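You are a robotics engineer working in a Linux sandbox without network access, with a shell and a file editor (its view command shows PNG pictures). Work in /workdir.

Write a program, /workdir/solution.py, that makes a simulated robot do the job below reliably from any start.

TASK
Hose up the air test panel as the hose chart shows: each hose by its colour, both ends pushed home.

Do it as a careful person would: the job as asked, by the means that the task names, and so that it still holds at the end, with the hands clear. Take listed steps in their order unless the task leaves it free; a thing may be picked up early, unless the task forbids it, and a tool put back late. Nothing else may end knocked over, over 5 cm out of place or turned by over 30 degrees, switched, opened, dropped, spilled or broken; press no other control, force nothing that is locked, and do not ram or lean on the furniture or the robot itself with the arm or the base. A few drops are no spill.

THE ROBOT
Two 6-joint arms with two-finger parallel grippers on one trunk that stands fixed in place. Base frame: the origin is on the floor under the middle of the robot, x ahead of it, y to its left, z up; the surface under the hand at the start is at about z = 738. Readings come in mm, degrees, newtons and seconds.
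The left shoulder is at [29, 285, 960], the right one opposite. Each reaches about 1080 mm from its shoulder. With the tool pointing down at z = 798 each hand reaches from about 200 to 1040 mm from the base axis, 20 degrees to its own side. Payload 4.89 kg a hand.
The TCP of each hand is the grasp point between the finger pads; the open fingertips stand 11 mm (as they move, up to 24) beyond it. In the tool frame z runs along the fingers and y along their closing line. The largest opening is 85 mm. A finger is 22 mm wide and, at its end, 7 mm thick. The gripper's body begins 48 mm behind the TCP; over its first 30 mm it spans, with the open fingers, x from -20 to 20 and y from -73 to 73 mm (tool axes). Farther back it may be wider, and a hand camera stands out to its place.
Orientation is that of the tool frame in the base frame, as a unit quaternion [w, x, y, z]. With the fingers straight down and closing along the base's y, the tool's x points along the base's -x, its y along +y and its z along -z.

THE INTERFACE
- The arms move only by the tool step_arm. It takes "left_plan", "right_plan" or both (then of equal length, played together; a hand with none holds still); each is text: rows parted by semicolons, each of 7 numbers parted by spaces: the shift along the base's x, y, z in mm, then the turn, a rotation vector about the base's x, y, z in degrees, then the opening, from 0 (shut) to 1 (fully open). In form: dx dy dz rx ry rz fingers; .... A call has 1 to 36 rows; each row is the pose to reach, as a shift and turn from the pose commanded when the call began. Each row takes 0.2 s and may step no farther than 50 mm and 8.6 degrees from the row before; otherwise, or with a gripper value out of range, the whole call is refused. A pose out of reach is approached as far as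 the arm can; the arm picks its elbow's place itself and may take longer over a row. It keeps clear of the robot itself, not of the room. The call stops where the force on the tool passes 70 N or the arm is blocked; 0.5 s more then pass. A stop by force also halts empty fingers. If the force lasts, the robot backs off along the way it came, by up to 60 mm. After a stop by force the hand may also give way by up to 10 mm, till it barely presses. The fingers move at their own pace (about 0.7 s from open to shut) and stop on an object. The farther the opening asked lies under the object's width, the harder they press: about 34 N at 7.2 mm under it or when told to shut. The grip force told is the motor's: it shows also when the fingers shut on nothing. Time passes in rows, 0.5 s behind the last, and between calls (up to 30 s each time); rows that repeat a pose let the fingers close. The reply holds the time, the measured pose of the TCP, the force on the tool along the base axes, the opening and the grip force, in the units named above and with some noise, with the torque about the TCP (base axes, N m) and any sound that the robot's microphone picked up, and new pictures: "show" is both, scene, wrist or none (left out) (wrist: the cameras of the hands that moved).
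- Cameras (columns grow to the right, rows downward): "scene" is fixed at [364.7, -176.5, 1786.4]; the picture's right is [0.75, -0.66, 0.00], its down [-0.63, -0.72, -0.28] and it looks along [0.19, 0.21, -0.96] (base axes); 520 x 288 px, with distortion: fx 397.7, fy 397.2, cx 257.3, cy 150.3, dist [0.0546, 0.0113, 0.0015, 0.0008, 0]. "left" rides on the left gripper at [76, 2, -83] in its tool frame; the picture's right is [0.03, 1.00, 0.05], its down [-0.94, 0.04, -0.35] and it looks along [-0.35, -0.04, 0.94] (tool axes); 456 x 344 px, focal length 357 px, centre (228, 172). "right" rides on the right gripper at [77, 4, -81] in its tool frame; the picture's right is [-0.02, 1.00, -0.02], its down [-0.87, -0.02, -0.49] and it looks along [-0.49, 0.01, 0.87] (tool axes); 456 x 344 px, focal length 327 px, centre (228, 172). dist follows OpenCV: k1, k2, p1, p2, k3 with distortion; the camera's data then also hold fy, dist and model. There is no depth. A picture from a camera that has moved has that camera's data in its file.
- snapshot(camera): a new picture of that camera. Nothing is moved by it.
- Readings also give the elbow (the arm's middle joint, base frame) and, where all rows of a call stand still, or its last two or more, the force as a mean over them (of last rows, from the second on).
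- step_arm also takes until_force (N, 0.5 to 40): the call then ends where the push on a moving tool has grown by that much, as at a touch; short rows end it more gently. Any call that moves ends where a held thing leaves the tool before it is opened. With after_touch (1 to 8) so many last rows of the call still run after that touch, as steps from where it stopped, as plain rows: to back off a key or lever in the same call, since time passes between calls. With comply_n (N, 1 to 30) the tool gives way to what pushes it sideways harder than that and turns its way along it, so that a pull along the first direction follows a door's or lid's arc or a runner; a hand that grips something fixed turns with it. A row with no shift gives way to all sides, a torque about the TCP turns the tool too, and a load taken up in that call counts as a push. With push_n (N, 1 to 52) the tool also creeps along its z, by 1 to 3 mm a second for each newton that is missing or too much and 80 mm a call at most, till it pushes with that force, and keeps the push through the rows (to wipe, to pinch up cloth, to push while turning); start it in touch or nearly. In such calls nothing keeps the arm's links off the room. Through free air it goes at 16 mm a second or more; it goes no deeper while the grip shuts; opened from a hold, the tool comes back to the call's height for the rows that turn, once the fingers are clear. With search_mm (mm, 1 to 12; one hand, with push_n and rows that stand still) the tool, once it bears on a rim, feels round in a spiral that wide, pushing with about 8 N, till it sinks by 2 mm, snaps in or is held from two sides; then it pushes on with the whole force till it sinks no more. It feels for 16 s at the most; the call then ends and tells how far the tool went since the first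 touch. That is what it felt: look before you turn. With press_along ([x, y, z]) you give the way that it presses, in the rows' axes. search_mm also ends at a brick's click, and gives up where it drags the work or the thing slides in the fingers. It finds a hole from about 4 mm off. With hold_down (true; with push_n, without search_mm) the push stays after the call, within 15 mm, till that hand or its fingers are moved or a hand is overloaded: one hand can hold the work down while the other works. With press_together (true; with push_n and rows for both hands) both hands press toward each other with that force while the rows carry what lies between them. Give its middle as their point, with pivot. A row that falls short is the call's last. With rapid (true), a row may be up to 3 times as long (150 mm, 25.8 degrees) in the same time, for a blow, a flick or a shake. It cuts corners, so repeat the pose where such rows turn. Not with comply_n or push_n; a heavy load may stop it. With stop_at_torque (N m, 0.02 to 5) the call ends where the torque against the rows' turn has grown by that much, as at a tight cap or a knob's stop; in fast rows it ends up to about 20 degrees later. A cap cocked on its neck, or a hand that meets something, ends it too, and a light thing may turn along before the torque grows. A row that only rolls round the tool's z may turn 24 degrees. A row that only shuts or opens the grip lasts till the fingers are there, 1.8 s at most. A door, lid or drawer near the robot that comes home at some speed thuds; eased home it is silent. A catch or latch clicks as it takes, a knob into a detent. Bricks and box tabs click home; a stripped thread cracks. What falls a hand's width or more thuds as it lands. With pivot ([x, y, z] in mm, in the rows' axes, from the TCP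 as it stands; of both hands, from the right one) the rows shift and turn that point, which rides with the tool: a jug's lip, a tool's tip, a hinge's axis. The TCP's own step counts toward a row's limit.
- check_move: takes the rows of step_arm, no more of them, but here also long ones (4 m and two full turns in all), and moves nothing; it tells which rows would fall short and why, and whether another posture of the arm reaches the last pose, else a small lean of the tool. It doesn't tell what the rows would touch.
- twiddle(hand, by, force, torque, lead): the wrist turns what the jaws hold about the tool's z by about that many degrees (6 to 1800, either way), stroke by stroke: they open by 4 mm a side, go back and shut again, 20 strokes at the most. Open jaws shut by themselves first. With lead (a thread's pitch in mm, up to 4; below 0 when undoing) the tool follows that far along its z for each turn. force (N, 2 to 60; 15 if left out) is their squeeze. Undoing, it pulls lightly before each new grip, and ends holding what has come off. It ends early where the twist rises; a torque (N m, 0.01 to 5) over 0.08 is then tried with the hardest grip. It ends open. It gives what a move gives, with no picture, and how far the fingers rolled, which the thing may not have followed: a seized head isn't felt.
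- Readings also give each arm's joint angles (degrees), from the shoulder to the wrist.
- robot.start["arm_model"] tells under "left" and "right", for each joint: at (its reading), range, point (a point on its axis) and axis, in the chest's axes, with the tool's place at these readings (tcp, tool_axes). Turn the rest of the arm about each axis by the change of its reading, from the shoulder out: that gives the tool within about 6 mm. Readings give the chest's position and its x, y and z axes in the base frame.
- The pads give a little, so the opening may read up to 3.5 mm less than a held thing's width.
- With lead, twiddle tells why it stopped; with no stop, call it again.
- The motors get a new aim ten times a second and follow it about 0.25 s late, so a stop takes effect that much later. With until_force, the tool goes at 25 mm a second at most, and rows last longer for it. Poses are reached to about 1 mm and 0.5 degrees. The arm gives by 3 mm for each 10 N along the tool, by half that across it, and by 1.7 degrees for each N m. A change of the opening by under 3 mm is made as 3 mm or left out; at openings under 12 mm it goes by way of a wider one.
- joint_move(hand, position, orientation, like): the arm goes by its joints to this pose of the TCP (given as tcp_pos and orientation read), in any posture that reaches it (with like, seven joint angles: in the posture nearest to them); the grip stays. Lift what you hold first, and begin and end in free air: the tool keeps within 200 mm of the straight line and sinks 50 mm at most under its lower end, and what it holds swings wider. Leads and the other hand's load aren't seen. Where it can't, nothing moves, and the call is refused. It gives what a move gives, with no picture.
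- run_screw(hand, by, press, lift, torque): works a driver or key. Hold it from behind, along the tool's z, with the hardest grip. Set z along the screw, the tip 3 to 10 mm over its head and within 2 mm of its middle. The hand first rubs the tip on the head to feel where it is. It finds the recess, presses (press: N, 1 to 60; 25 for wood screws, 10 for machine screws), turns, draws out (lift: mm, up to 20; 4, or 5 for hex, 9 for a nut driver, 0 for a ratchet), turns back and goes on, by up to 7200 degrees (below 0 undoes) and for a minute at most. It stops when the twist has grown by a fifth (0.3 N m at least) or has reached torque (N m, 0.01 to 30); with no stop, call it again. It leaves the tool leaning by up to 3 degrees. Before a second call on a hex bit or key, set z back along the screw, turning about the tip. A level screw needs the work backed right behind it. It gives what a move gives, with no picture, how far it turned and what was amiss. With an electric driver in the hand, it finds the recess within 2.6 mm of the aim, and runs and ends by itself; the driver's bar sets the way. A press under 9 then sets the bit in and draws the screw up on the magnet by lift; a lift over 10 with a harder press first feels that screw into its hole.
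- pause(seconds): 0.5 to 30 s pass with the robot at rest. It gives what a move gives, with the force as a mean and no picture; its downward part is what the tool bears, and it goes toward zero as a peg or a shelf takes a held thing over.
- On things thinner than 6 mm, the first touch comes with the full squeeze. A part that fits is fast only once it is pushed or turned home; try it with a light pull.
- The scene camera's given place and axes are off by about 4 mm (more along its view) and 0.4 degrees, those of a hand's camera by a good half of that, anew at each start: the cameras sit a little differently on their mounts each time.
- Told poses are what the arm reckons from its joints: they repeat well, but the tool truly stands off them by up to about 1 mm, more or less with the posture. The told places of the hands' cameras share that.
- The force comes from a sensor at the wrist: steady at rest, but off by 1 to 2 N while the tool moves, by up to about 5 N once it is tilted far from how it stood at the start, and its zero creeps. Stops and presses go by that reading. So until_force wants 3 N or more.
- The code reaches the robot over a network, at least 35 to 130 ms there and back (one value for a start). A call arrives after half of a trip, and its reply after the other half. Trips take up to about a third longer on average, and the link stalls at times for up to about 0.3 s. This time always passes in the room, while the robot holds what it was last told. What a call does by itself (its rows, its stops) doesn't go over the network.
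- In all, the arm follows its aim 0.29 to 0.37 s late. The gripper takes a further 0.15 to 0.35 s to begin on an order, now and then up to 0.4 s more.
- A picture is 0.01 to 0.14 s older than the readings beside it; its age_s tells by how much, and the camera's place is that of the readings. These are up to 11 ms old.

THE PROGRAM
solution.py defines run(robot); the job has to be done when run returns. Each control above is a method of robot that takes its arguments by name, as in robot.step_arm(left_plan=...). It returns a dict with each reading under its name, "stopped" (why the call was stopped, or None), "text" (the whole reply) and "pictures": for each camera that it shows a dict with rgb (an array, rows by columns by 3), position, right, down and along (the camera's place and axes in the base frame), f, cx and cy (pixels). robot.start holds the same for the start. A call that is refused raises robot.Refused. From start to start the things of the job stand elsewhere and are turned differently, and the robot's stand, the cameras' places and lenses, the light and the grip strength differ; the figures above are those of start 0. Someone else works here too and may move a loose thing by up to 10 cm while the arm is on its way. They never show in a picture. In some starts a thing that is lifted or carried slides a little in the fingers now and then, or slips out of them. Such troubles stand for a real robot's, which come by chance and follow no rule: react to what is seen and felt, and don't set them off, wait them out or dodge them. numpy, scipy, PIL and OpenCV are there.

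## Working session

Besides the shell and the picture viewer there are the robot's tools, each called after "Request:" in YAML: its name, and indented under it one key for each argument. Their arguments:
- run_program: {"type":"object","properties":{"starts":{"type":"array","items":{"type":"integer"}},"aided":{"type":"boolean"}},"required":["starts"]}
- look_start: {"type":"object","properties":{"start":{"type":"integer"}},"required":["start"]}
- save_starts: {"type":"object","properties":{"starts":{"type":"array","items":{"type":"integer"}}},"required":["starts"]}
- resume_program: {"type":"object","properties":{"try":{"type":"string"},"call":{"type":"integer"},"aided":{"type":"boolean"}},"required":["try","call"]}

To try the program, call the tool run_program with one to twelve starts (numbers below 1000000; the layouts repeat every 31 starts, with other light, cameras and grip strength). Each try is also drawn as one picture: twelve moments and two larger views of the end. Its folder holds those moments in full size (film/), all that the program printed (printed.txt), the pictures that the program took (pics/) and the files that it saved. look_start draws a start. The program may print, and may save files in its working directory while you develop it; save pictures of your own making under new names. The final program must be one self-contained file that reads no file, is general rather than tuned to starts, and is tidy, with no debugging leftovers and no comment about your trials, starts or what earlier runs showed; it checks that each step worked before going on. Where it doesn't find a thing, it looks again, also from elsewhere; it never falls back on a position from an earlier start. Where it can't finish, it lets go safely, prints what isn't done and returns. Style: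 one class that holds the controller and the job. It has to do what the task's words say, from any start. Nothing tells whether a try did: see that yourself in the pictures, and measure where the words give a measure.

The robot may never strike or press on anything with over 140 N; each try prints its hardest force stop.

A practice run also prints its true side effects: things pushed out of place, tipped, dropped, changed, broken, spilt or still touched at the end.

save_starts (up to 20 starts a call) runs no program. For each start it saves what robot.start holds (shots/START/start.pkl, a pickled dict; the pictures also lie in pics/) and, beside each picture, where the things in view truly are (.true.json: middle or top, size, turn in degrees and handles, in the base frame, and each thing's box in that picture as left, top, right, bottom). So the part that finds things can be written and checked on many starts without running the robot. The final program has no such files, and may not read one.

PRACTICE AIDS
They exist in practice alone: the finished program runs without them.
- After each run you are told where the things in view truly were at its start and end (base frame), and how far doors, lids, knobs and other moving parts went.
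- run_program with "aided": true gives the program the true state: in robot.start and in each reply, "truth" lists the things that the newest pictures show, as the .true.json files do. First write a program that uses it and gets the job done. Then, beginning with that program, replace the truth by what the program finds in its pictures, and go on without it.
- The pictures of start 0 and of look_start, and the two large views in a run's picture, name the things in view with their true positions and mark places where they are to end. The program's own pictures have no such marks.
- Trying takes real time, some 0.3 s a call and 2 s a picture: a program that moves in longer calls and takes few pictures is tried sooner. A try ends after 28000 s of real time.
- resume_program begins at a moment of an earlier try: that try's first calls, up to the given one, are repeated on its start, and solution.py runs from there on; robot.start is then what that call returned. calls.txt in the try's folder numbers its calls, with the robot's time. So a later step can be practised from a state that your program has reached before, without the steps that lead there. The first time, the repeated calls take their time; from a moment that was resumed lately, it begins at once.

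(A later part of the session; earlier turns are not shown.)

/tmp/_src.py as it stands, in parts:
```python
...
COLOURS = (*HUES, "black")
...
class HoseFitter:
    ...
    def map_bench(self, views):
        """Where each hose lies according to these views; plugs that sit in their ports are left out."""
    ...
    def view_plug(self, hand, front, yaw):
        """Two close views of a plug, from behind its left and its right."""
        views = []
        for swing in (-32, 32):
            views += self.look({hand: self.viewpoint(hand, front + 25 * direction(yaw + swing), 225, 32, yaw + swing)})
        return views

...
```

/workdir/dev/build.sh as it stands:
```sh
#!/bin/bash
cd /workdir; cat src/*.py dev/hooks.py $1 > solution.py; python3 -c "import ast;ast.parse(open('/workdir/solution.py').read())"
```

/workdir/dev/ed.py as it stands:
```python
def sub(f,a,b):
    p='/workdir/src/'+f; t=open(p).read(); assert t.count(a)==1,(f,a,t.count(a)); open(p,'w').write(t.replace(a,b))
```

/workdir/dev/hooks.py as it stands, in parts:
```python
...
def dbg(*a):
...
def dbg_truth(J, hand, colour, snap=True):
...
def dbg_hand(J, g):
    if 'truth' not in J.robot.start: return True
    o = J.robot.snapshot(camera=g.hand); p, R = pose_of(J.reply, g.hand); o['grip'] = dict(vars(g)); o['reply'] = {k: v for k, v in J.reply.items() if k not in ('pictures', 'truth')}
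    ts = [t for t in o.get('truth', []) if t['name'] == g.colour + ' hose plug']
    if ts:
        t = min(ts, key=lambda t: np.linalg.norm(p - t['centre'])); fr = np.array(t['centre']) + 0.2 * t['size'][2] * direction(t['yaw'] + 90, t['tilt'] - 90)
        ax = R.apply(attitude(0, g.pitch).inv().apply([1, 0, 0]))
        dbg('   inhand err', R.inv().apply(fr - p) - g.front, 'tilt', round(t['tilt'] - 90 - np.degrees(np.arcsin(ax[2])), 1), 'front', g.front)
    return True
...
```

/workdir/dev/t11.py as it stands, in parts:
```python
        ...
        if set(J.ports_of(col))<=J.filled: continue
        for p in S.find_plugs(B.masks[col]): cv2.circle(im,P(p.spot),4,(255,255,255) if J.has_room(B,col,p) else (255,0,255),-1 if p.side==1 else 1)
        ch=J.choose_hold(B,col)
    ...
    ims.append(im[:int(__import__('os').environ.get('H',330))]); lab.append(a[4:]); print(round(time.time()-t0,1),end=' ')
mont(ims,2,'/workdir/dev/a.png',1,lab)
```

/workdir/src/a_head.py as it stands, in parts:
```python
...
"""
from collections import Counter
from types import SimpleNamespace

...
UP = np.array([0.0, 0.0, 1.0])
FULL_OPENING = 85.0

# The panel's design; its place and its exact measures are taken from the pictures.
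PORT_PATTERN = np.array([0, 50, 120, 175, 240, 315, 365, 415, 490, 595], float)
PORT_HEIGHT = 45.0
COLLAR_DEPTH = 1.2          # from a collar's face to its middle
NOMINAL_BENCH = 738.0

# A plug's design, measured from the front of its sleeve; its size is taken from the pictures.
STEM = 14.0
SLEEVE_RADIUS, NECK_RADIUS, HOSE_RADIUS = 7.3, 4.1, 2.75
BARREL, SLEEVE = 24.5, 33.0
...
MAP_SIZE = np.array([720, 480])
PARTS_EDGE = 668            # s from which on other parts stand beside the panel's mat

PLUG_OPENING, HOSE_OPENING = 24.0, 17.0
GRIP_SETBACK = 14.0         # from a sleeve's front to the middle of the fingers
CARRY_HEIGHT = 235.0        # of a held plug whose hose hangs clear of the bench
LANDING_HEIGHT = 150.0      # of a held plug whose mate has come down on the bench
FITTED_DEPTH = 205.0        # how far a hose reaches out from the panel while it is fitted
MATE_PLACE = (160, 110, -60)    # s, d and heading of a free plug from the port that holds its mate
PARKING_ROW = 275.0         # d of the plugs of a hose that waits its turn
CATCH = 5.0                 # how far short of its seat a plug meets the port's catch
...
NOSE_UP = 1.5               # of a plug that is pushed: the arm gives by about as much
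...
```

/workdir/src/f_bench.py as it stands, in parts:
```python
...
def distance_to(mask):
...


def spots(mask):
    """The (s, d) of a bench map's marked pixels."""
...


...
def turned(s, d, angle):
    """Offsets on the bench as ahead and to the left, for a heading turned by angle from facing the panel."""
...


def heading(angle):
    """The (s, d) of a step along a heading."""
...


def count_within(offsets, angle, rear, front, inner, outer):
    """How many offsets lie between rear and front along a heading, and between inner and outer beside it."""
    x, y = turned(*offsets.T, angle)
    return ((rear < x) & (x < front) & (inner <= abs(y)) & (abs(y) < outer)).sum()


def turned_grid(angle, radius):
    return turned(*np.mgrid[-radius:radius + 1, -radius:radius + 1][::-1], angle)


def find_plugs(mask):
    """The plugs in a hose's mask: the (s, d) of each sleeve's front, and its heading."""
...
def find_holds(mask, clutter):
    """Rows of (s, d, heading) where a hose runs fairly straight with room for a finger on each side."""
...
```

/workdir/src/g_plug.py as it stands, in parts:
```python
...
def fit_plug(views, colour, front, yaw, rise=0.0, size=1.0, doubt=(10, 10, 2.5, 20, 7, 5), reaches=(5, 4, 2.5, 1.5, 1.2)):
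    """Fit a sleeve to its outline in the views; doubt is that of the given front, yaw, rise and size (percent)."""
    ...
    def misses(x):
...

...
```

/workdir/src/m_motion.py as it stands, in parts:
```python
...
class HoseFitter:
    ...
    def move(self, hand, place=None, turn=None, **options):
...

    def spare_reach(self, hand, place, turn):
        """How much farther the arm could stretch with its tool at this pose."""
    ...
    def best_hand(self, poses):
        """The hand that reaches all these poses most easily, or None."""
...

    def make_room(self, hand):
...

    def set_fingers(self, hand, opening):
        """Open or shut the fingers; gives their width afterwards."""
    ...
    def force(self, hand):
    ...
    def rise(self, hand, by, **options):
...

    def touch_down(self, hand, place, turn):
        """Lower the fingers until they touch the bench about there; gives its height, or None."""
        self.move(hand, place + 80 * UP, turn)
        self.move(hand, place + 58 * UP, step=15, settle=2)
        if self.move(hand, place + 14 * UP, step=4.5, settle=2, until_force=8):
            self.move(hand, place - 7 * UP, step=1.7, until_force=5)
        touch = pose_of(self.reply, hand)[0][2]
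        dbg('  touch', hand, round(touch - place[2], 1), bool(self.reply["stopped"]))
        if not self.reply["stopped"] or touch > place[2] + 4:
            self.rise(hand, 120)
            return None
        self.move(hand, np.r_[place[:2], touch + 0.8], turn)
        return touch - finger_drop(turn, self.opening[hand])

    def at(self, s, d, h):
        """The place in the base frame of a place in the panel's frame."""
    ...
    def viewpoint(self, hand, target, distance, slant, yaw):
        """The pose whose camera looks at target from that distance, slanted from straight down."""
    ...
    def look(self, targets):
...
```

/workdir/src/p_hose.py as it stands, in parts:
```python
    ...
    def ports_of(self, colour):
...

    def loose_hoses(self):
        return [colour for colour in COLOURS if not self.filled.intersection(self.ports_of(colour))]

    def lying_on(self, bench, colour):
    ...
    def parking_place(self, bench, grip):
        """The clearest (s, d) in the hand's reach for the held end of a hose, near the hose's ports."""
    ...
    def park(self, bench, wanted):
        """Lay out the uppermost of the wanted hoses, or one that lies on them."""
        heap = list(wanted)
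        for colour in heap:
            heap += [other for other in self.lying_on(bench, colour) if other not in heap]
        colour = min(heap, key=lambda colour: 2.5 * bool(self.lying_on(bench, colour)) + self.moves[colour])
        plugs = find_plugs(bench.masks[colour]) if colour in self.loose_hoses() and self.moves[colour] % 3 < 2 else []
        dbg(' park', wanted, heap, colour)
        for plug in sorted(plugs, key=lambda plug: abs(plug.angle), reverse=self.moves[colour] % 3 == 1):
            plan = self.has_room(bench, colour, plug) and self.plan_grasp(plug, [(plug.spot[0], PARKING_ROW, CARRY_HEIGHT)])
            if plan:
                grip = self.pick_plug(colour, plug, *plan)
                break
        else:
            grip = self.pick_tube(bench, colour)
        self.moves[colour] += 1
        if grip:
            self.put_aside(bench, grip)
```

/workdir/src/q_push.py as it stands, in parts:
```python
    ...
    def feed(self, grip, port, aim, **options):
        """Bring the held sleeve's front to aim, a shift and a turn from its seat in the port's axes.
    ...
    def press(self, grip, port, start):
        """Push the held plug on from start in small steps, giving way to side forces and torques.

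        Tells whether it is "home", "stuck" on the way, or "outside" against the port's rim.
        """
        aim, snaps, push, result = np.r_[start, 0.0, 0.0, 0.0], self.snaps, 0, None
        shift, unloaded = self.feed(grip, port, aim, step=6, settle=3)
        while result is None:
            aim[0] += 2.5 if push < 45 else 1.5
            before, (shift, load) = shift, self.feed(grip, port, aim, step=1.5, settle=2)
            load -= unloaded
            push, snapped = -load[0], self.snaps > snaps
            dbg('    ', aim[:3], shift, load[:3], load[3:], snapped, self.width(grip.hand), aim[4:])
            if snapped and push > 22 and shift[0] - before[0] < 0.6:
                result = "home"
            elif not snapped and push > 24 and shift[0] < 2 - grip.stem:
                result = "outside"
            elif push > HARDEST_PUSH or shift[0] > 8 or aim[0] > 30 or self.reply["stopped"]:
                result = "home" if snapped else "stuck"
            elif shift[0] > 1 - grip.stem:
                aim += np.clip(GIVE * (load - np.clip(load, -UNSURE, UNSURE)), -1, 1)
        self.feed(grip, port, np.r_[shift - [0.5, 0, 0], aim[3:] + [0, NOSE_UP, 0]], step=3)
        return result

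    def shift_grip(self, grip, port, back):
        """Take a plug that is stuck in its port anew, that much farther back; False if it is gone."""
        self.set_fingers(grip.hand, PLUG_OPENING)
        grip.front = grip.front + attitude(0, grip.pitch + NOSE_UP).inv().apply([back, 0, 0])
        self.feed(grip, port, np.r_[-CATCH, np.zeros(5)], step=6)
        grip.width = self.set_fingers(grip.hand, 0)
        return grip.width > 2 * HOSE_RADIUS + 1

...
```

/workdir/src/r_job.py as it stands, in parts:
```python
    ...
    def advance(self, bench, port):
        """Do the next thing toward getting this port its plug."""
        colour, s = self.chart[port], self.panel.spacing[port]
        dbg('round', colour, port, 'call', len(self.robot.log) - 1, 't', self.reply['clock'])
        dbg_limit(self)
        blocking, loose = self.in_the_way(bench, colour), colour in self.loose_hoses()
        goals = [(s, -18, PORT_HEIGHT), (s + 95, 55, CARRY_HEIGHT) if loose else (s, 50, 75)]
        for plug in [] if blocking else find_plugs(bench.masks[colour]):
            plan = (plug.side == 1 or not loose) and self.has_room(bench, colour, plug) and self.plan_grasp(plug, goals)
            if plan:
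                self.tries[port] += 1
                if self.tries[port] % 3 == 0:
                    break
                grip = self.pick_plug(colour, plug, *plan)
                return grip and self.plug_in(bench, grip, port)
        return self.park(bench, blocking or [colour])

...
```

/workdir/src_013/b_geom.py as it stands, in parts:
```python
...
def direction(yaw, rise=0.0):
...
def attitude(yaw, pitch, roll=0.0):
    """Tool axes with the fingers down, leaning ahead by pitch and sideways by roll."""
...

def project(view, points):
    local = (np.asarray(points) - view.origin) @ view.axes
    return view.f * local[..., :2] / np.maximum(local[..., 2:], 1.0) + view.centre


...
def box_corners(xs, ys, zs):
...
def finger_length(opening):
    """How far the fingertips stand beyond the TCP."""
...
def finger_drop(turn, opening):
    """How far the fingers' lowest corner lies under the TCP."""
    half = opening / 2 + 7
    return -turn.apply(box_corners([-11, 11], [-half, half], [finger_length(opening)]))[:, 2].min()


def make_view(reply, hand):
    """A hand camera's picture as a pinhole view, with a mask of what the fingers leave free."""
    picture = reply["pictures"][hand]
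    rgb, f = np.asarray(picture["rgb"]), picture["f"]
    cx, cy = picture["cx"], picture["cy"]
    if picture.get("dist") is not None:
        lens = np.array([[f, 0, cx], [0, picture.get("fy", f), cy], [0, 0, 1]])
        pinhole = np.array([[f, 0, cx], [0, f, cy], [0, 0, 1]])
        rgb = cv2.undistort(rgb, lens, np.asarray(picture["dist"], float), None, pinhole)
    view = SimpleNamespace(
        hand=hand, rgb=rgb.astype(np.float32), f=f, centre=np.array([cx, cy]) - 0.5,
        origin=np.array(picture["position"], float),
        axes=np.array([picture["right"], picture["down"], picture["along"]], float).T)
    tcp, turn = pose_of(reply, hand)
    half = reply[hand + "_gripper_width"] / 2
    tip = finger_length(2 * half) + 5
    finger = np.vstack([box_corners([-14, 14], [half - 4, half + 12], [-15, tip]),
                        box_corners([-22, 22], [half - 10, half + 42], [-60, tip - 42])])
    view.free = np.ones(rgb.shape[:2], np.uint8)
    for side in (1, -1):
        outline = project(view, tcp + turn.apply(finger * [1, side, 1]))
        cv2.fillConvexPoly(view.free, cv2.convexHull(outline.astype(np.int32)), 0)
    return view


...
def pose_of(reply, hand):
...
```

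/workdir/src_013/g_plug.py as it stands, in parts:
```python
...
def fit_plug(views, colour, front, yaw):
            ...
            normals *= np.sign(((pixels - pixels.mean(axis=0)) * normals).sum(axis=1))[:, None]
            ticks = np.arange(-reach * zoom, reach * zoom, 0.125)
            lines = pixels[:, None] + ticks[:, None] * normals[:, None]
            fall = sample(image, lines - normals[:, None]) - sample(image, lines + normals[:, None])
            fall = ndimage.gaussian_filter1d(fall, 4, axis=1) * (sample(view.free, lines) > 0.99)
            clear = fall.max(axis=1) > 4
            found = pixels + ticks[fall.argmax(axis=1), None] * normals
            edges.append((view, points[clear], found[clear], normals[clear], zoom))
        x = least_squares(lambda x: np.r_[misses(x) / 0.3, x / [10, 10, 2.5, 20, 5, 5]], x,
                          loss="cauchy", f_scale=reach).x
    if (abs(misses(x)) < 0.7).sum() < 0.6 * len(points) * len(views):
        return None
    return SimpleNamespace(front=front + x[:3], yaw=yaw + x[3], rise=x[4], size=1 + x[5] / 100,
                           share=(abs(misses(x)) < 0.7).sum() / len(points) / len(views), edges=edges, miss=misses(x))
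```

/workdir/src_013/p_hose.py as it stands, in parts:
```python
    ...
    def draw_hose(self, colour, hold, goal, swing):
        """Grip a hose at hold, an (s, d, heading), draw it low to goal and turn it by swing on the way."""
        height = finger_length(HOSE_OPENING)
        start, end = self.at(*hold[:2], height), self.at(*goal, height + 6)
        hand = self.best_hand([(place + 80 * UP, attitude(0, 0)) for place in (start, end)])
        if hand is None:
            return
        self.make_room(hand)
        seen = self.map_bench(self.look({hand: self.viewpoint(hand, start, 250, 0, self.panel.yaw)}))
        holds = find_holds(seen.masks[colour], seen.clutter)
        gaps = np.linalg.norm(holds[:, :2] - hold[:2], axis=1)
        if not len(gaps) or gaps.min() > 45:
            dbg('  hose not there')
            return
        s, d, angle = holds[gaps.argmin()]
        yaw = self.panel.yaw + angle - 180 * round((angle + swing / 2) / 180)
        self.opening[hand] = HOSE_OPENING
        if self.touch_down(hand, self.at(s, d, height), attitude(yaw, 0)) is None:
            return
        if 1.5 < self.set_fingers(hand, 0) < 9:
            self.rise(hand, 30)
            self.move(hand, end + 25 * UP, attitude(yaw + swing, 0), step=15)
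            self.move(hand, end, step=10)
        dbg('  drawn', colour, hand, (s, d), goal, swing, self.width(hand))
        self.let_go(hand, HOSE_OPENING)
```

View /workdir/dev/a.png

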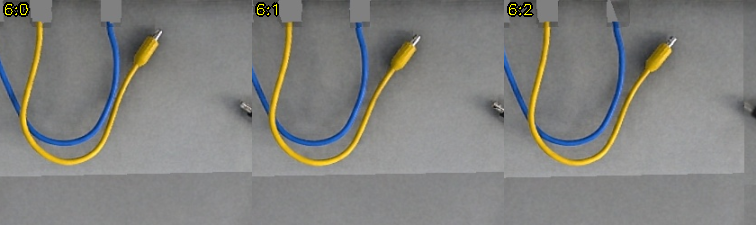

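```bash
cd /workdir/dev
cat > ../src/o_plug.py <<'E'

    # ------------------------------------------------------------------------ taking hold

    def hand_fits(self, place, turn, opening):
        """Whether the hand at this pose clears the panel, the plugs in its ports and the parts beside it."""
        along, out = np.arange(-45, self.panel.spacing[-1] + 45, 4), np.arange(0, MAP_SIZE[1], 4)
        sleeves = np.add.outer(self.panel.spacing[list(self.filled)], [-SLEEVE_RADIUS, SLEEVE_RADIUS]).ravel()
        edges = [box_corners(along, [d], [h]) for d, h in PANEL_PROFILE]
        edges += [box_corners([s], out, [h]) for s, h in PARTS_PROFILE]
        edges.append(box_corners(sleeves, np.arange(0, SLEEVE, 4), [PORT_HEIGHT - 4, PORT_HEIGHT + 4]))
        return not within_hand(turn.inv().apply(self.at(*np.vstack(edges).T) - place), opening).any()

    def has_room(self, bench, colour, plug):
        """Whether the fingers find bare bench on both sides of a plug."""
        for other, mask in bench.masks.items():
            inner, outer = (12.5, 19) if other == colour else (0, 20 if other in self.loose_hoses() else 14)
            ahead, aside = turned(*(spots(mask) - plug.spot).T, plug.angle)
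            if ((-28 < ahead) & (ahead < -1) & (inner <= abs(aside)) & (abs(aside) < outer)).sum() > 12:
                return False
        return True

    def grasp_pose(self, front, yaw, rise, pitch):
        """The pose with the fingertips on the bench on both sides of a sleeve, leaning against it by pitch."""
        turn = attitude(yaw, pitch + rise)
        middle = front - (BARREL + 1 - FINGER_WIDTH / 2 / np.cos(np.radians(pitch))) * direction(yaw, rise)
        fingers, z = turn.apply(UP), self.at(0, 0, finger_drop(turn, PLUG_OPENING))[2]
        return middle + fingers * (z - middle[2]) / fingers[2], turn

    def plan_grasp(self, bench, colour, plug, goals):
        """The hand, and its least lean, to take a plug to these places; None where that cannot be done."""
        if abs(plug.angle) > 120 or not self.has_room(bench, colour, plug):
            return None
        for pitch in PITCHES:
            place, turn = self.grasp_pose(self.at(*plug.spot, SLEEVE_RADIUS), self.panel.yaw + plug.angle, 0, pitch)
            poses = [(place, turn), (place + max(h for _, _, h in goals) * UP, turn)]
            hand = self.best_hand(poses + [self.holding_pose(*goal, pitch) for goal in goals])
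            if hand and self.hand_fits(place, turn, PLUG_OPENING):
                return hand, pitch
        return None

    def holding_pose(self, s, d, h, pitch):
        """About the pose of a hand that holds a plug there, pointing at the panel."""
        return self.at(s, d + 20, h + 20), attitude(self.panel.yaw, pitch)

    def pick_plug(self, colour, seen, hand, pitch):
        """Take hold of a plug that the survey showed; gives how it sits in the hand, or None."""
        front, yaw = self.at(*seen.spot, SLEEVE_RADIUS), self.panel.yaw + seen.angle
        self.make_room(hand)
        self.opening[hand] = PLUG_OPENING
        plug = fit_plug(self.view_plug(hand, front, yaw), colour, front, yaw)
        dbg('  plug', colour, hand, pitch, seen.spot, seen.angle, seen.side, plug and np.r_[plug.front - front, plug.yaw - self.panel.yaw, plug.rise, plug.size])
        dbg_truth(self, hand, colour, False)
        if plug is None:
            return None
        bench = self.touch_down(hand, *self.grasp_pose(plug.front, plug.yaw, plug.rise, pitch))
        if bench is None:
            return None
        width = self.set_fingers(hand, 0)
        if abs(width - 2 * SLEEVE_RADIUS * plug.size) > 2.5:
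            dbg('  bad width', width)
            return self.let_go(hand)
        resting = bench + width / 2 + BARREL * max(direction(0, plug.rise)[2], 0)
        dbg('  width', width, 'z vision-rest', round(plug.front[2] - resting, 1), self.reply[hand + '_grasp_force'])
        if plug.front[2] < resting + 2.5:
            plug.front[2] = resting
        place, turn = pose_of(self.reply, hand)
        grip = Grip(hand, colour, width, turn.inv().apply(plug.front - place) * [1, 0, 1], seen.side, pitch, plug.size)
        dbg_hand(self, grip)
        return grip

    def choose_hold(self, bench, colour):
        """A free stretch of a hose's tube not far behind a plug, and the place of that plug; or None."""
        mask, anchor = bench.masks[colour], self.anchor_of(colour)
        holds, heads = find_holds(mask, bench.clutter), [plug.spot for plug in find_plugs(mask)]
        if anchor:
            holds = holds[(abs(holds[:, 0] - anchor.s) > 30) | (holds[:, 1] > 130)]
            heads = heads or [np.array([anchor.s + 70 * anchor.side, 10])]
        if not len(holds):
            return None
        options, lead = [], 65 + 25 * (self.moves[colour] // 2 % 3)
        for head in heads or [spots(mask)[distance_to(~mask)[mask].argmax()]]:
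            for hold in holds:
                ahead, aside = turned(*(head - hold[:2]), hold[2])
                options.append((abs(abs(ahead) - lead) + 2 * abs(aside), hold, head))
        for _, (s, d, angle), head in sorted(options, key=lambda option: option[0]):
            if self.hand_fits(*self.tube_pose(s, d, angle), HOSE_OPENING):
                return np.array([s, d]), head
        return None

    def tube_pose(self, s, d, angle):
        return self.at(s, d, finger_length(HOSE_OPENING)), attitude(self.panel.yaw + angle, 0)

    def pick_tube(self, bench, colour):
        """Take hold of a hose by its tube, where its plugs cannot be taken; gives the grip, or None."""
        choice = self.choose_hold(bench, colour)
        dbg('  tube', colour, choice)
        hand = choice and self.best_hand([(self.at(*choice[0], h), attitude(0, 0)) for h in (20, CARRY_HEIGHT)])
        if not hand:
            return None
        spot, head = choice
        self.make_room(hand)
        self.opening[hand] = HOSE_OPENING
        seen = self.map_bench(self.look({hand: self.viewpoint(hand, self.at(*spot, 0), 250, 0, self.panel.yaw)}))
        holds = find_holds(seen.masks[colour], seen.clutter)
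        gaps = np.linalg.norm(holds[:, :2] - spot, axis=1)
        if not len(gaps) or gaps.min() > 30:
            dbg('  hose not there')
            return None
        spot, angle = holds[gaps.argmin(), :2], holds[gaps.argmin(), 2]
        if self.touch_down(hand, *self.tube_pose(*spot, angle)) is None:
            return None
        width = self.set_fingers(hand, 0)
        dbg('  held', hand, spot, angle, width)
        if not 2 < width < 8:
            dbg('  bad tube', width)
            return self.let_go(hand)
        forward = (head - spot) @ heading(angle) > 0
        body_left = turned(*(spots(bench.masks[colour]).mean(axis=0) - spot), angle)[1] > 0
        return Grip(hand, colour, width, (finger_length(width) - SLEEVE_RADIUS) * UP, -1 if body_left == forward else 1,
                    yaw=0 if forward else np.copysign(180, angle), lead=min(np.linalg.norm(head - spot), 130))

    # ------------------------------------------------------------------------ carrying

    def holds_on(self, grip):
        return self.width(grip.hand) > max(1.5, grip.width - 2.5)

    def carry(self, grip, way, angle=0, **options):
        """Lift what is held and bring it through these places, heading along angle; False if that fails."""
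        hand, turn = grip.hand, attitude(self.panel.yaw + np.clip(angle + grip.yaw, -120, 120), grip.pitch)
        places = [self.at(*place) + self.panel.offset[hand] - turn.apply(grip.front) for place in way]
        if self.holds_on(grip):
            self.rise(hand, max(0, places[0][2] - self.aim[hand][0][2]), **options)
        for place, (_, _, h) in zip(places, way):
            if not self.reply["stopped"] and self.holds_on(grip):
                self.move(hand, place, turn, step=20, settle=3 if h == CARRY_HEIGHT else 0, **options)
        dbg_lost(self, grip)
        return not self.reply["stopped"] and self.holds_on(grip)

    def put_aside(self, bench, grip):
        """Lay the held hose out on clear bench, so that its plugs can be taken."""
        anchor = self.anchor_of(grip.colour)
        if anchor:
            s, d, angle = np.multiply(MATE_PLACE, [anchor.side, 1, anchor.side])
            spot = [anchor.s + s, d] - grip.lead * heading(angle)
            there = self.carry(grip, [(*spot, 13 if grip.lead else 55)], angle, until_force=7)
        else:
            s, d = self.parking_place(bench, grip)
            landing = (s + (25 + grip.lead / 2) * grip.side, d + grip.lead / 2)
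            there = self.carry(grip, [(*landing, CARRY_HEIGHT), (*landing, LANDING_HEIGHT), (s, d + grip.lead, 40)])
        if there:
            place, turn = self.aim[grip.hand]
            self.move(grip.hand, np.r_[place[:2], self.at(0, 0, finger_drop(turn, 0) + 1.5)[2]], step=4, until_force=6)
        self.let_go(grip.hand, WIDE_OPENING if there else PLUG_OPENING + 3)

    def let_go(self, hand, opening=PLUG_OPENING + 3):
        self.set_fingers(hand, opening)
        self.withdraw(hand)
E
python3 - <<'E'
from ed import sub
import shutil
shutil.copy('/workdir/src_013/g_plug.py','/workdir/src/g_plug.py')
sub('g_plug.py','20, 5, 5]]','20, 8, 5]]')
sub('g_plug.py',''', size=1 + x[5] / 100,
                           share=(abs(misses(x)) < 0.7).sum() / len(points) / len(views), edges=edges, miss=misses(x))''',', size=1 + x[5] / 100)')
sub('a_head.py',"PARTS_EDGE = 668            # s from which on other parts stand beside the panel's mat\n",'')
sub('a_head.py','NOMINAL_BENCH = 738.0\n','''PANEL_PROFILE = ((-3, 12), (1, 52), (-18, 78), (-33, 125))      # (d, h) of its outer edges
PARTS_PROFILE = ((664, 10), (666, 40), (676, 80))               # (s, h) of the room that other parts take beside it
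NOMINAL_BENCH = 738.0
''')
sub('a_head.py','PLUG_OPENING, HOSE_OPENING = 24.0, 17.0\n','PLUG_OPENING, HOSE_OPENING, WIDE_OPENING = 22.0, 17.0, 60.0\nPITCHES = (15, 20, 25, 29, 33)      # how far a hand may lean as it holds a plug\n')
sub('a_head.py','FULL_OPENING = 85.0\n','FULL_OPENING = 85.0\nFINGER_WIDTH = 22.0\n')
sub('a_head.py','(160, 110, -60)','(145, 65, -42)')
sub('a_head.py','from collections import Counter\n','from collections import Counter, namedtuple\n')
open('/workdir/src/a_head.py','a').write('''
# How a hose sits in a hand. front is the held point in the tool frame: a sleeve's front, or a spot on the tube that
# is lead behind the plug. side is 1 at the hose's left end; pitch and yaw point the held end at the panel.
Grip = namedtuple("Grip", "hand colour width front side pitch size yaw lead", defaults=(0, 1.0, 0, 0))

''')
sub('b_geom.py','''def make_view(''','''def within_hand(points, opening, margin=3.0):
    """Which points, given in the tool frame, the fingers, the knuckles, the gripper's body or the camera would touch."""
    x, y, up = points[:, 0], abs(points[:, 1]), finger_length(opening) - points[:, 2]
    breadth = np.interp(up, [25, 45, 100, 105], [FINGER_WIDTH / 2, 20, 20, 45])
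    span = opening / 2 + np.interp(up, [0, 20, 45, 100], [8, 14, 32, 36])
    camera = (up > 96 - margin) & (0 < x) & (x < 97 + margin) & (y < 25 + margin)
    return camera | (up > -margin) & (abs(x) < breadth + margin) & (y < span + margin)


def make_view(''')
sub('b_geom.py','box_corners([-11, 11], [-half','box_corners([-FINGER_WIDTH / 2, FINGER_WIDTH / 2], [-half')
p='/workdir/src/f_bench.py'; t=open(p).read(); t=t[:t.index('def count_within')]+t[t.index('def turned_grid'):]; open(p,'w').write(t)
sub('m_motion.py','''            self.rise(hand, 120)
''','''            self.rise(hand, 10)
            self.withdraw(hand)
''')
sub('m_motion.py','''    def touch_down(''','''    def withdraw(self, hand):
        """Lift the open hand clear of the hoses; where one has caught on it, sink, step aside and try again."""
        for aside in (30, -60, 80, -100, 50):
            self.rise(hand, max(5, self.at(0, 0, 200)[2] - self.aim[hand][0][2]), until_force=7)
            if not self.reply["stopped"]:
                return
            dbg('  BLOCKED', self.reply[hand + '_force'])
            place, turn = self.aim[hand]
            self.opening[hand] = WIDE_OPENING
            sunk = place - np.clip(place[2] - self.at(0, 0, 85)[2], 0, 70) * UP
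            self.move(hand, sunk + turn.apply([0, aside, 0]), step=10, until_force=10)

    def touch_down(''')
sub('p_hose.py','''    def loose_hoses(self):
        return [colour for colour in COLOURS if not self.filled.intersection(self.ports_of(colour))]
''','''    def anchor_of(self, colour):
        """The s of a port that holds this hose and the side of its other port (1 is right); None if it is loose."""
        for port, side in zip(self.ports_of(colour), (1, -1)):
            if port in self.filled:
                return SimpleNamespace(s=self.panel.spacing[port], side=side)
        return None

    def loose_hoses(self):
        return [colour for colour in COLOURS if not self.anchor_of(colour)]
''')
sub('p_hose.py','''key=lambda plug: abs(plug.angle), reverse=self.moves[colour] % 3 == 1):
            plan = self.has_room(bench, colour, plug) and self.plan_grasp(plug, ''','''key=lambda plug: abs(plug.angle))[::-1 if self.moves[colour] % 3 else 1]:
            plan = self.plan_grasp(bench, colour, plug, ''')
sub('r_job.py','self.has_room(bench, colour, plug) and self.plan_grasp(plug, goals)','self.plan_grasp(bench, colour, plug, goals)')
p='/workdir/src/q_push.py'; t=open(p).read()
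t=t.replace('grip.stem','STEM * grip.size')
t=t[:t.index('    def shift_grip')]+'''    def regrip(self, grip, port, back):
        """Take a plug that is stuck in its port anew, with the fingers' edge that far behind the sleeve's front."""
        pitch = next((pitch for pitch in PITCHES if self.spare_reach(
            grip.hand, *self.holding_pose(self.panel.spacing[port], 0, PORT_HEIGHT, pitch)) > 15), grip.pitch)
        edge = np.array([-FINGER_WIDTH / 2, 0, finger_length(0) - 7])
        grip = grip._replace(pitch=pitch, front=edge + back * held_axis(pitch + NOSE_UP))
        self.set_fingers(grip.hand, PLUG_OPENING - 2)
        self.feed(grip, port, np.r_[-CATCH, np.zeros(5)], step=6)
        return grip._replace(width=self.set_fingers(grip.hand, 0))

    def push_home(self, grip, port):
        """Push the held plug into the port; gives None once it is home, else the grip with the plug drawn out again.

        A plug that meets the rim may have tipped between the fingers, so it is offered again as if it had.
        """
        for tilt, aside in ((0, 0), (6, 0), (12, 0), (-5, 0), (3, 2.5), (3, -2.5), (18, 0)):
            tipped = grip._replace(pitch=grip.pitch - tilt,
                                   front=grip.front + GRIP_SETBACK * (held_axis(grip.pitch - tilt) - held_axis(grip.pitch)))
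            start = np.array([-STEM * grip.size - 5, aside, 0])
            result = self.press(tipped, port, start)
            dbg('  pressed', tilt, aside, result)
            if result == "stuck":
                # Fingers on the sleeve's taper do not slip, and leave the plug free to line itself up.
                behind = self.regrip(grip, port, grip.size * (BARREL + SLEEVE) / 2)
                if behind.width > 2 * HOSE_RADIUS + 1:
                    result = self.press(behind, port, [-CATCH - 1, 0, 0])
                dbg('  again', behind.width, result)
                if result != "home":
                    grip = tipped = self.regrip(grip, port, 3)
            if result == "home":
                return None
            self.feed(tipped, port, np.r_[start, 0, 0, 0], step=3)
            if result == "stuck":
                break
        return grip

    def plug_in(self, bench, grip, port):
        """Bring the held plug to its port and push it home; a hanging mate is set down to the right of it."""
        s = self.panel.spacing[port]
        if self.anchor_of(grip.colour):
            way = ((s, 50, 75),)
        else:
            way = ((s + 95, 55, CARRY_HEIGHT), (s + 95, 55, LANDING_HEIGHT), (s + 50, 55, 110), (s, 40, 75))
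        held = grip
        if self.carry(grip, [*way, (s, 30, PORT_HEIGHT)]):
            dbg_hand(self, grip)
            held = self.push_home(grip, port)
        dbg('  plugged', port, not held, self.force(grip.hand))
        if held:
            self.put_aside(bench, held)
        else:
            self.filled.add(port)
            self.let_go(grip.hand)
'''
open(p,'w').write(t)
sub('b_geom.py','''def project(''','''def held_axis(pitch):
    """In the frame of a tool that leans by pitch, the level line ahead."""
    return attitude(0, pitch).inv().apply([1.0, 0, 0])


def project(''')
sub('o_plug.py','''        self.opening[hand] = HOSE_OPENING
        seen = self''','''        seen = self''')
sub('o_plug.py','''        if self.touch_down(hand, *self.tube_pose''','''        self.opening[hand] = HOSE_OPENING
        if self.touch_down(hand, *self.tube_pose''')
t=open('hooks.py').read().replace("dict(vars(g))","dict(g._asdict())")
t+='''def dbg_lost(J, g):
    if J.reply["stopped"] or not J.holds_on(g): dbg('  LOST', J.width(g.hand), 'force' if 'force' in str(J.reply['stopped']) else '')
'''
open('hooks.py','w').write(t)
E
sed -i "s/J.has_room(B,col,p)/J.plan_grasp(B,col,p,[(p.spot[0],50,75)])/; s/h,head=ch; n=.*/h,head=ch; cv2.circle(im,P(h),6,(255,255,0),2); cv2.line(im,P(h),P(head),(255,255,255),1); print([J.plan_grasp(B,col,p,[(p.spot[0],50,75)]) for p in S.find_plugs(B.masks[col])] if J.anchor_of(col) else '',end='')/; s/mont(ims,2,'\/workdir\/dev\/a.png',1/mont(ims,2,'\/workdir\/dev\/a.png',0.9/" t11.py
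H=215 python3 t11.py 016_start5:0 016_start5:4 016_start6:5 016_start6:6 016_start7:13 016_start7:14 016_start8:15 016_start8:16 016_start9:17 016_start11:8
```

```text
3.7 [('left', 20)]3.9 [('left', 33)]3.2 [None]3.1 []0.7 []0.7 [None]1.6 [None]1.5 []2.3 [None]3.0 
```

View /workdir/dev/a.png

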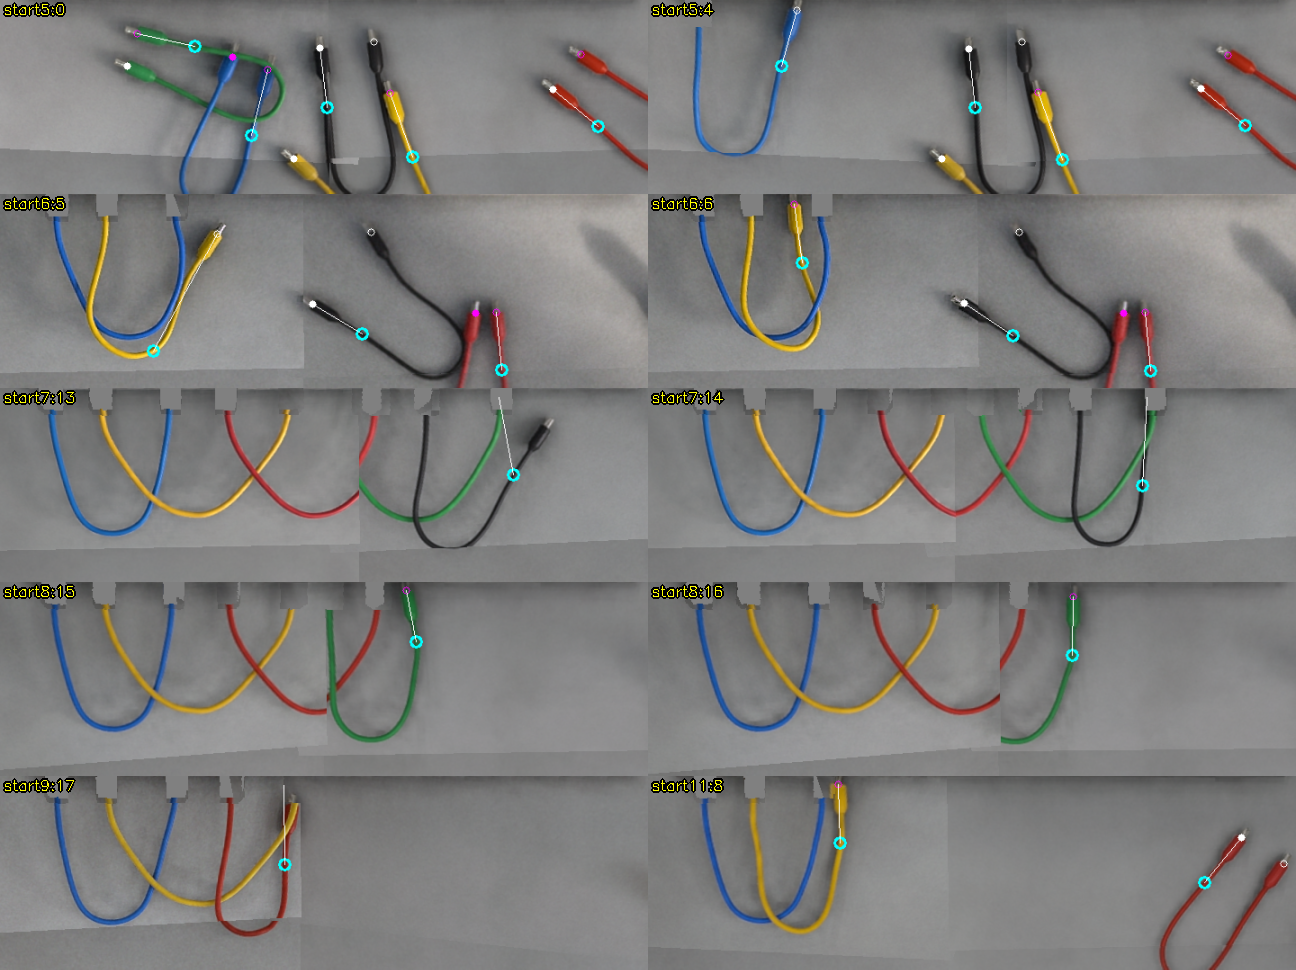

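```bash
cd /workdir && ls && wc -l src/* && cat src/a_head.py src/b_geom.py src/c_panel.py
```

```text
dev
pics
runs
shots
solution.py
src
src_013
start0
   57 src/a_head.py
   99 src/b_geom.py
   79 src/c_panel.py
   30 src/d_colour.py
   24 src/e_chart.py
  124 src/f_bench.py
   59 src/g_plug.py
  190 src/m_motion.py
   59 src/n_look.py
  157 src/o_plug.py
   62 src/p_hose.py
   94 src/q_push.py
   41 src/r_job.py
 1075 total
"""Hose up the air test panel as its chart shows.

Lengths are in mm, angles in degrees, forces in N. Places on the bench are given in the panel's
frame: s runs along the row of ports from the left one, d from the ports toward the robot, and
h up from the bench.
"""
from collections import Counter, namedtuple
from types import SimpleNamespace

import cv2
import numpy as np
from scipy import ndimage
from scipy.optimize import least_squares
from scipy.spatial import cKDTree
from scipy.spatial.transform import Rotation

HANDS = ("left", "right")
SIDE = {"left": 1, "right": -1}
OTHER = {"left": "right", "right": "left"}
UP = np.array([0.0, 0.0, 1.0])
FULL_OPENING = 85.0
FINGER_WIDTH = 22.0

# The panel's design; its place and its exact measures are taken from the pictures.
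PORT_PATTERN = np.array([0, 50, 120, 175, 240, 315, 365, 415, 490, 595], float)
PORT_HEIGHT = 45.0
COLLAR_DEPTH = 1.2          # from a collar's face to its middle
PANEL_PROFILE = ((-3, 12), (1, 52), (-18, 78), (-33, 125))      # (d, h) of its outer edges
PARTS_PROFILE = ((664, 10), (666, 40), (676, 80))               # (s, h) of the room that other parts take beside it
NOMINAL_BENCH = 738.0

# A plug's design, measured from the front of its sleeve; its size is taken from the pictures.
STEM = 14.0
SLEEVE_RADIUS, NECK_RADIUS, HOSE_RADIUS = 7.3, 4.1, 2.75
BARREL, SLEEVE = 24.5, 33.0

MAP_CORNER = np.array([-70, 0])     # the bench is mapped at 1 mm a pixel, from this (s, d) on
MAP_SIZE = np.array([720, 480])

PLUG_OPENING, HOSE_OPENING, WIDE_OPENING = 22.0, 17.0, 60.0
PITCHES = (15, 20, 25, 29, 33)      # how far a hand may lean as it holds a plug
GRIP_SETBACK = 14.0         # from a sleeve's front to the middle of the fingers
CARRY_HEIGHT = 235.0        # of a held plug whose hose hangs clear of the bench
LANDING_HEIGHT = 150.0      # of a held plug whose mate has come down on the bench
FITTED_DEPTH = 205.0        # how far a hose reaches out from the panel while it is fitted
MATE_PLACE = (145, 65, -42)    # s, d and heading of a free plug from the port that holds its mate
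PARKING_ROW = 275.0         # d of the plugs of a hose that waits its turn
CATCH = 5.0                 # how far short of its seat a plug meets the port's catch
HARDEST_PUSH = 58.0
NOSE_UP = 1.5               # of a plug that is pushed: the arm gives by about as much
GIVE = np.array([0, 0.25, 0.35, 0, 5, 3])           # mm per N and degrees per N m that a pushed plug yields
UNSURE = np.array([0, 0, 0, 0.15, 0.15, 0.15])      # loads that may be mere noise

# How a hose sits in a hand. front is the held point in the tool frame: a sleeve's front, or a spot on the tube that
# is lead behind the plug. side is 1 at the hose's left end; pitch and yaw point the held end at the panel.
Grip = namedtuple("Grip", "hand colour width front side pitch size yaw lead", defaults=(0, 1.0, 0, 0))


# ---------------------------------------------------------------------------- geometry

def unit(vector):
    return vector / np.linalg.norm(vector, axis=-1, keepdims=True)


def direction(yaw, rise=0.0):
    yaw, rise = np.radians([yaw, rise])
    return np.array([np.cos(yaw) * np.cos(rise), np.sin(yaw) * np.cos(rise), np.sin(rise)])


def attitude(yaw, pitch, roll=0.0):
    """Tool axes with the fingers down, leaning ahead by pitch and sideways by roll."""
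    return Rotation.from_euler("ZXY", [yaw, roll, 180 - pitch], degrees=True)


def held_axis(pitch):
    """In the frame of a tool that leans by pitch, the level line ahead."""
    return attitude(0, pitch).inv().apply([1.0, 0, 0])


def project(view, points):
    local = (np.asarray(points) - view.origin) @ view.axes
    return view.f * local[..., :2] / np.maximum(local[..., 2:], 1.0) + view.centre


def cast(view, pixels, z):
    """Where the rays through these pixels meet the level plane at height z."""
    flat = (np.asarray(pixels, float) - view.centre) / view.f
    rays = np.concatenate([flat, np.ones_like(flat[..., :1])], -1) @ view.axes.T
    return view.origin + rays * (z - view.origin[2]) / np.minimum(rays[..., 2:], -1e-3)


def sample(image, pixels):
    """Bilinear values of an image at a two-dimensional array of pixels; zero outside it."""
    return cv2.remap(image.astype(np.float32), pixels.astype(np.float32), None, cv2.INTER_LINEAR)


def box_corners(xs, ys, zs):
    return np.array(np.meshgrid(xs, ys, zs), float).reshape(3, -1).T


def finger_length(opening):
    """How far the fingertips stand beyond the TCP."""
    return 24.8 - 13.8 * (max(opening, 0) / FULL_OPENING) ** 2.6


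def finger_drop(turn, opening):
    """How far the fingers' lowest corner lies under the TCP."""
    half = opening / 2 + 7
    return -turn.apply(box_corners([-FINGER_WIDTH / 2, FINGER_WIDTH / 2], [-half, half], [finger_length(opening)]))[:, 2].min()


def within_hand(points, opening, margin=3.0):
    """Which points, given in the tool frame, the fingers, the knuckles, the gripper's body or the camera would touch."""
    x, y, up = points[:, 0], abs(points[:, 1]), finger_length(opening) - points[:, 2]
    breadth = np.interp(up, [25, 45, 100, 105], [FINGER_WIDTH / 2, 20, 20, 45])
    span = opening / 2 + np.interp(up, [0, 20, 45, 100], [8, 14, 32, 36])
    camera = (up > 96 - margin) & (0 < x) & (x < 97 + margin) & (y < 25 + margin)
    return camera | (up > -margin) & (abs(x) < breadth + margin) & (y < span + margin)


def make_view(reply, hand):
    """A hand camera's picture as a pinhole view, with a mask of what the fingers leave free."""
    picture = reply["pictures"][hand]
    rgb, f = np.asarray(picture["rgb"]), picture["f"]
    cx, cy = picture["cx"], picture["cy"]
    if picture.get("dist") is not None:
        lens = np.array([[f, 0, cx], [0, picture.get("fy", f), cy], [0, 0, 1]])
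        pinhole = np.array([[f, 0, cx], [0, f, cy], [0, 0, 1]])
        rgb = cv2.undistort(rgb, lens, np.asarray(picture["dist"], float), None, pinhole)
    view = SimpleNamespace(
        hand=hand, rgb=rgb.astype(np.float32), f=f, centre=np.array([cx, cy]) - 0.5,
        origin=np.array(picture["position"], float),
        axes=np.array([picture["right"], picture["down"], picture["along"]], float).T)
    tcp, turn = pose_of(reply, hand)
    half = reply[hand + "_gripper_width"] / 2
    tip = finger_length(2 * half) + 5
    finger = np.vstack([box_corners([-14, 14], [half - 4, half + 12], [-15, tip]),
                        box_corners([-22, 22], [half - 10, half + 42], [-60, tip - 42])])
    view.free = np.ones(rgb.shape[:2], np.uint8)
    for side in (1, -1):
        outline = project(view, tcp + turn.apply(finger * [1, side, 1]))
        cv2.fillConvexPoly(view.free, cv2.convexHull(outline.astype(np.int32)), 0)
    return view


def remounted(view, correction):
    """The view with its camera shifted and turned in its own axes."""
    turn = Rotation.from_rotvec(correction[3:], degrees=True).as_matrix()
    return SimpleNamespace(**{**vars(view), "origin": view.origin + view.axes @ correction[:3],
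                              "axes": view.axes @ turn})


def pose_of(reply, hand):
    return (np.array(reply[hand + "_tcp_pos"], float),
            Rotation.from_quat(np.roll(reply[hand + "_orientation"], -1)))


# ---------------------------------------------------------------------------- seeing the panel

def blueness(rgb):
    return rgb[..., 2] - 0.7 * rgb[..., 0] - 0.3 * rgb[..., 1]


def blue_dots(view, z):
    """Small round blue spots, cast on the plane at height z."""
    blue = blueness(view.rgb)
    core = cv2.GaussianBlur(blue, (0, 0), 2.0)
    radius = np.hypot(*np.mgrid[-11:12, -11:12])
    around = ndimage.maximum_filter(cv2.GaussianBlur(blue, (0, 0), 1.5), footprint=abs(radius - 10) < 0.7)
    peaks = (core == ndimage.maximum_filter(core, 13)) & (core - around > 5) & (view.free > 0)
    return cast(view, np.argwhere(peaks)[:, ::-1], z)


def match_port_row(dots):
    """The first port's place and the step per mm along the row that fit most dots, or None."""
    if len(dots) < 2:
        return None
    dots = dots[:, :2]
    tree = cKDTree(dots)
    first, second = np.triu_indices(len(PORT_PATTERN), 3)
    spans = PORT_PATTERN[second] - PORT_PATTERN[first]
    best, best_score = None, 6.0
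    for a in dots:
        for b in dots[(a[1] - dots[:, 1]) > 1.5 * abs(a[0] - dots[:, 0]) + 100]:
            for k in np.flatnonzero(abs(np.linalg.norm(b - a) / spans - 1) < 0.1):
                row = a + np.outer(PORT_PATTERN - PORT_PATTERN[first[k]], (b - a) / spans[k])
                gaps, nearest = tree.query(row)
                score = np.exp(-(gaps / 10) ** 2).sum()
                if score > best_score:
                    best, best_score = (gaps < 12, nearest), score
    if best is None:
        return None
    step, origin = np.polyfit(PORT_PATTERN[best[0]], dots[best[1][best[0]]], 1)
    return origin, step


def find_collar(view, guess, across, reach):
    """The pixel of the blue collar within reach of guess, or None; across lies along the row."""
    cell = 0.25
    ticks = np.arange(-10 - reach, 10 + reach + cell / 2, cell)
    pixels = project(view, guess + ticks[None, :, None] * across + ticks[:, None, None] * UP)
    radius = np.hypot(*np.mgrid[-40:41, -40:41]) * cell
    ring = cv2.GaussianBlur(((radius > 3.9) & (radius < 7.4)).astype(np.float32), (0, 0), 2.5)
    match = cv2.matchTemplate(sample(blueness(view.rgb), pixels), ring, cv2.TM_CCOEFF_NORMED)
    row, col = np.unravel_index(match.argmax(), match.shape)
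    inside = 0 < min(row, col) and max(row, col) < len(match) - 1
    if not inside or match[row, col] < 0.6 or sample(view.free, pixels)[row:row + 81, col:col + 81].min() < 1:
        return None
    shift = [(line[0] - line[2]) / (2 * (line[0] - 2 * line[1] + line[2]) - 1e-9)
             for line in (match[row, col - 1:col + 2], match[row - 1:row + 2, col])]
    offset = (np.array([col, row]) + shift) * cell - reach
    return project(view, guess + offset[0] * across + offset[1] * UP)


def adjust_panel(sightings, origin, yaw, spacing):
    """Fit the row of ports, each camera's mount and each arm's small offset to the sightings."""
    def unpack(x):
        along = np.r_[0, spacing[1:] + x[4:13]]
        ports = origin + x[:3] + np.outer(along, direction(yaw + x[3] - 90))
        return SimpleNamespace(ports=ports, yaw=yaw + x[3], spacing=along,
                               mount={"left": x[13:19], "right": x[19:25]},
                               offset={"left": x[25:28], "right": -x[25:28]})

    def residuals(x):
        fit = unpack(x)
        errors = [(project(remounted(view, fit.mount[view.hand]), fit.ports[ports] + fit.offset[view.hand])
                   - pixels).ravel() / 0.4 for view, ports, pixels in sightings]
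        doubt = np.r_[[30] * 9, [2.0] * 3, [0.3] * 3, [2.0] * 3, [0.3] * 3, [0.7] * 3]
        return np.concatenate(errors + [x[4:] / doubt])

    solution = least_squares(residuals, np.zeros(28), loss="soft_l1", f_scale=2.0)
    fit = unpack(solution.x)
    fit.error = 0.4 * np.percentile(abs(solution.fun[:-24]), 80)
    return fit
```

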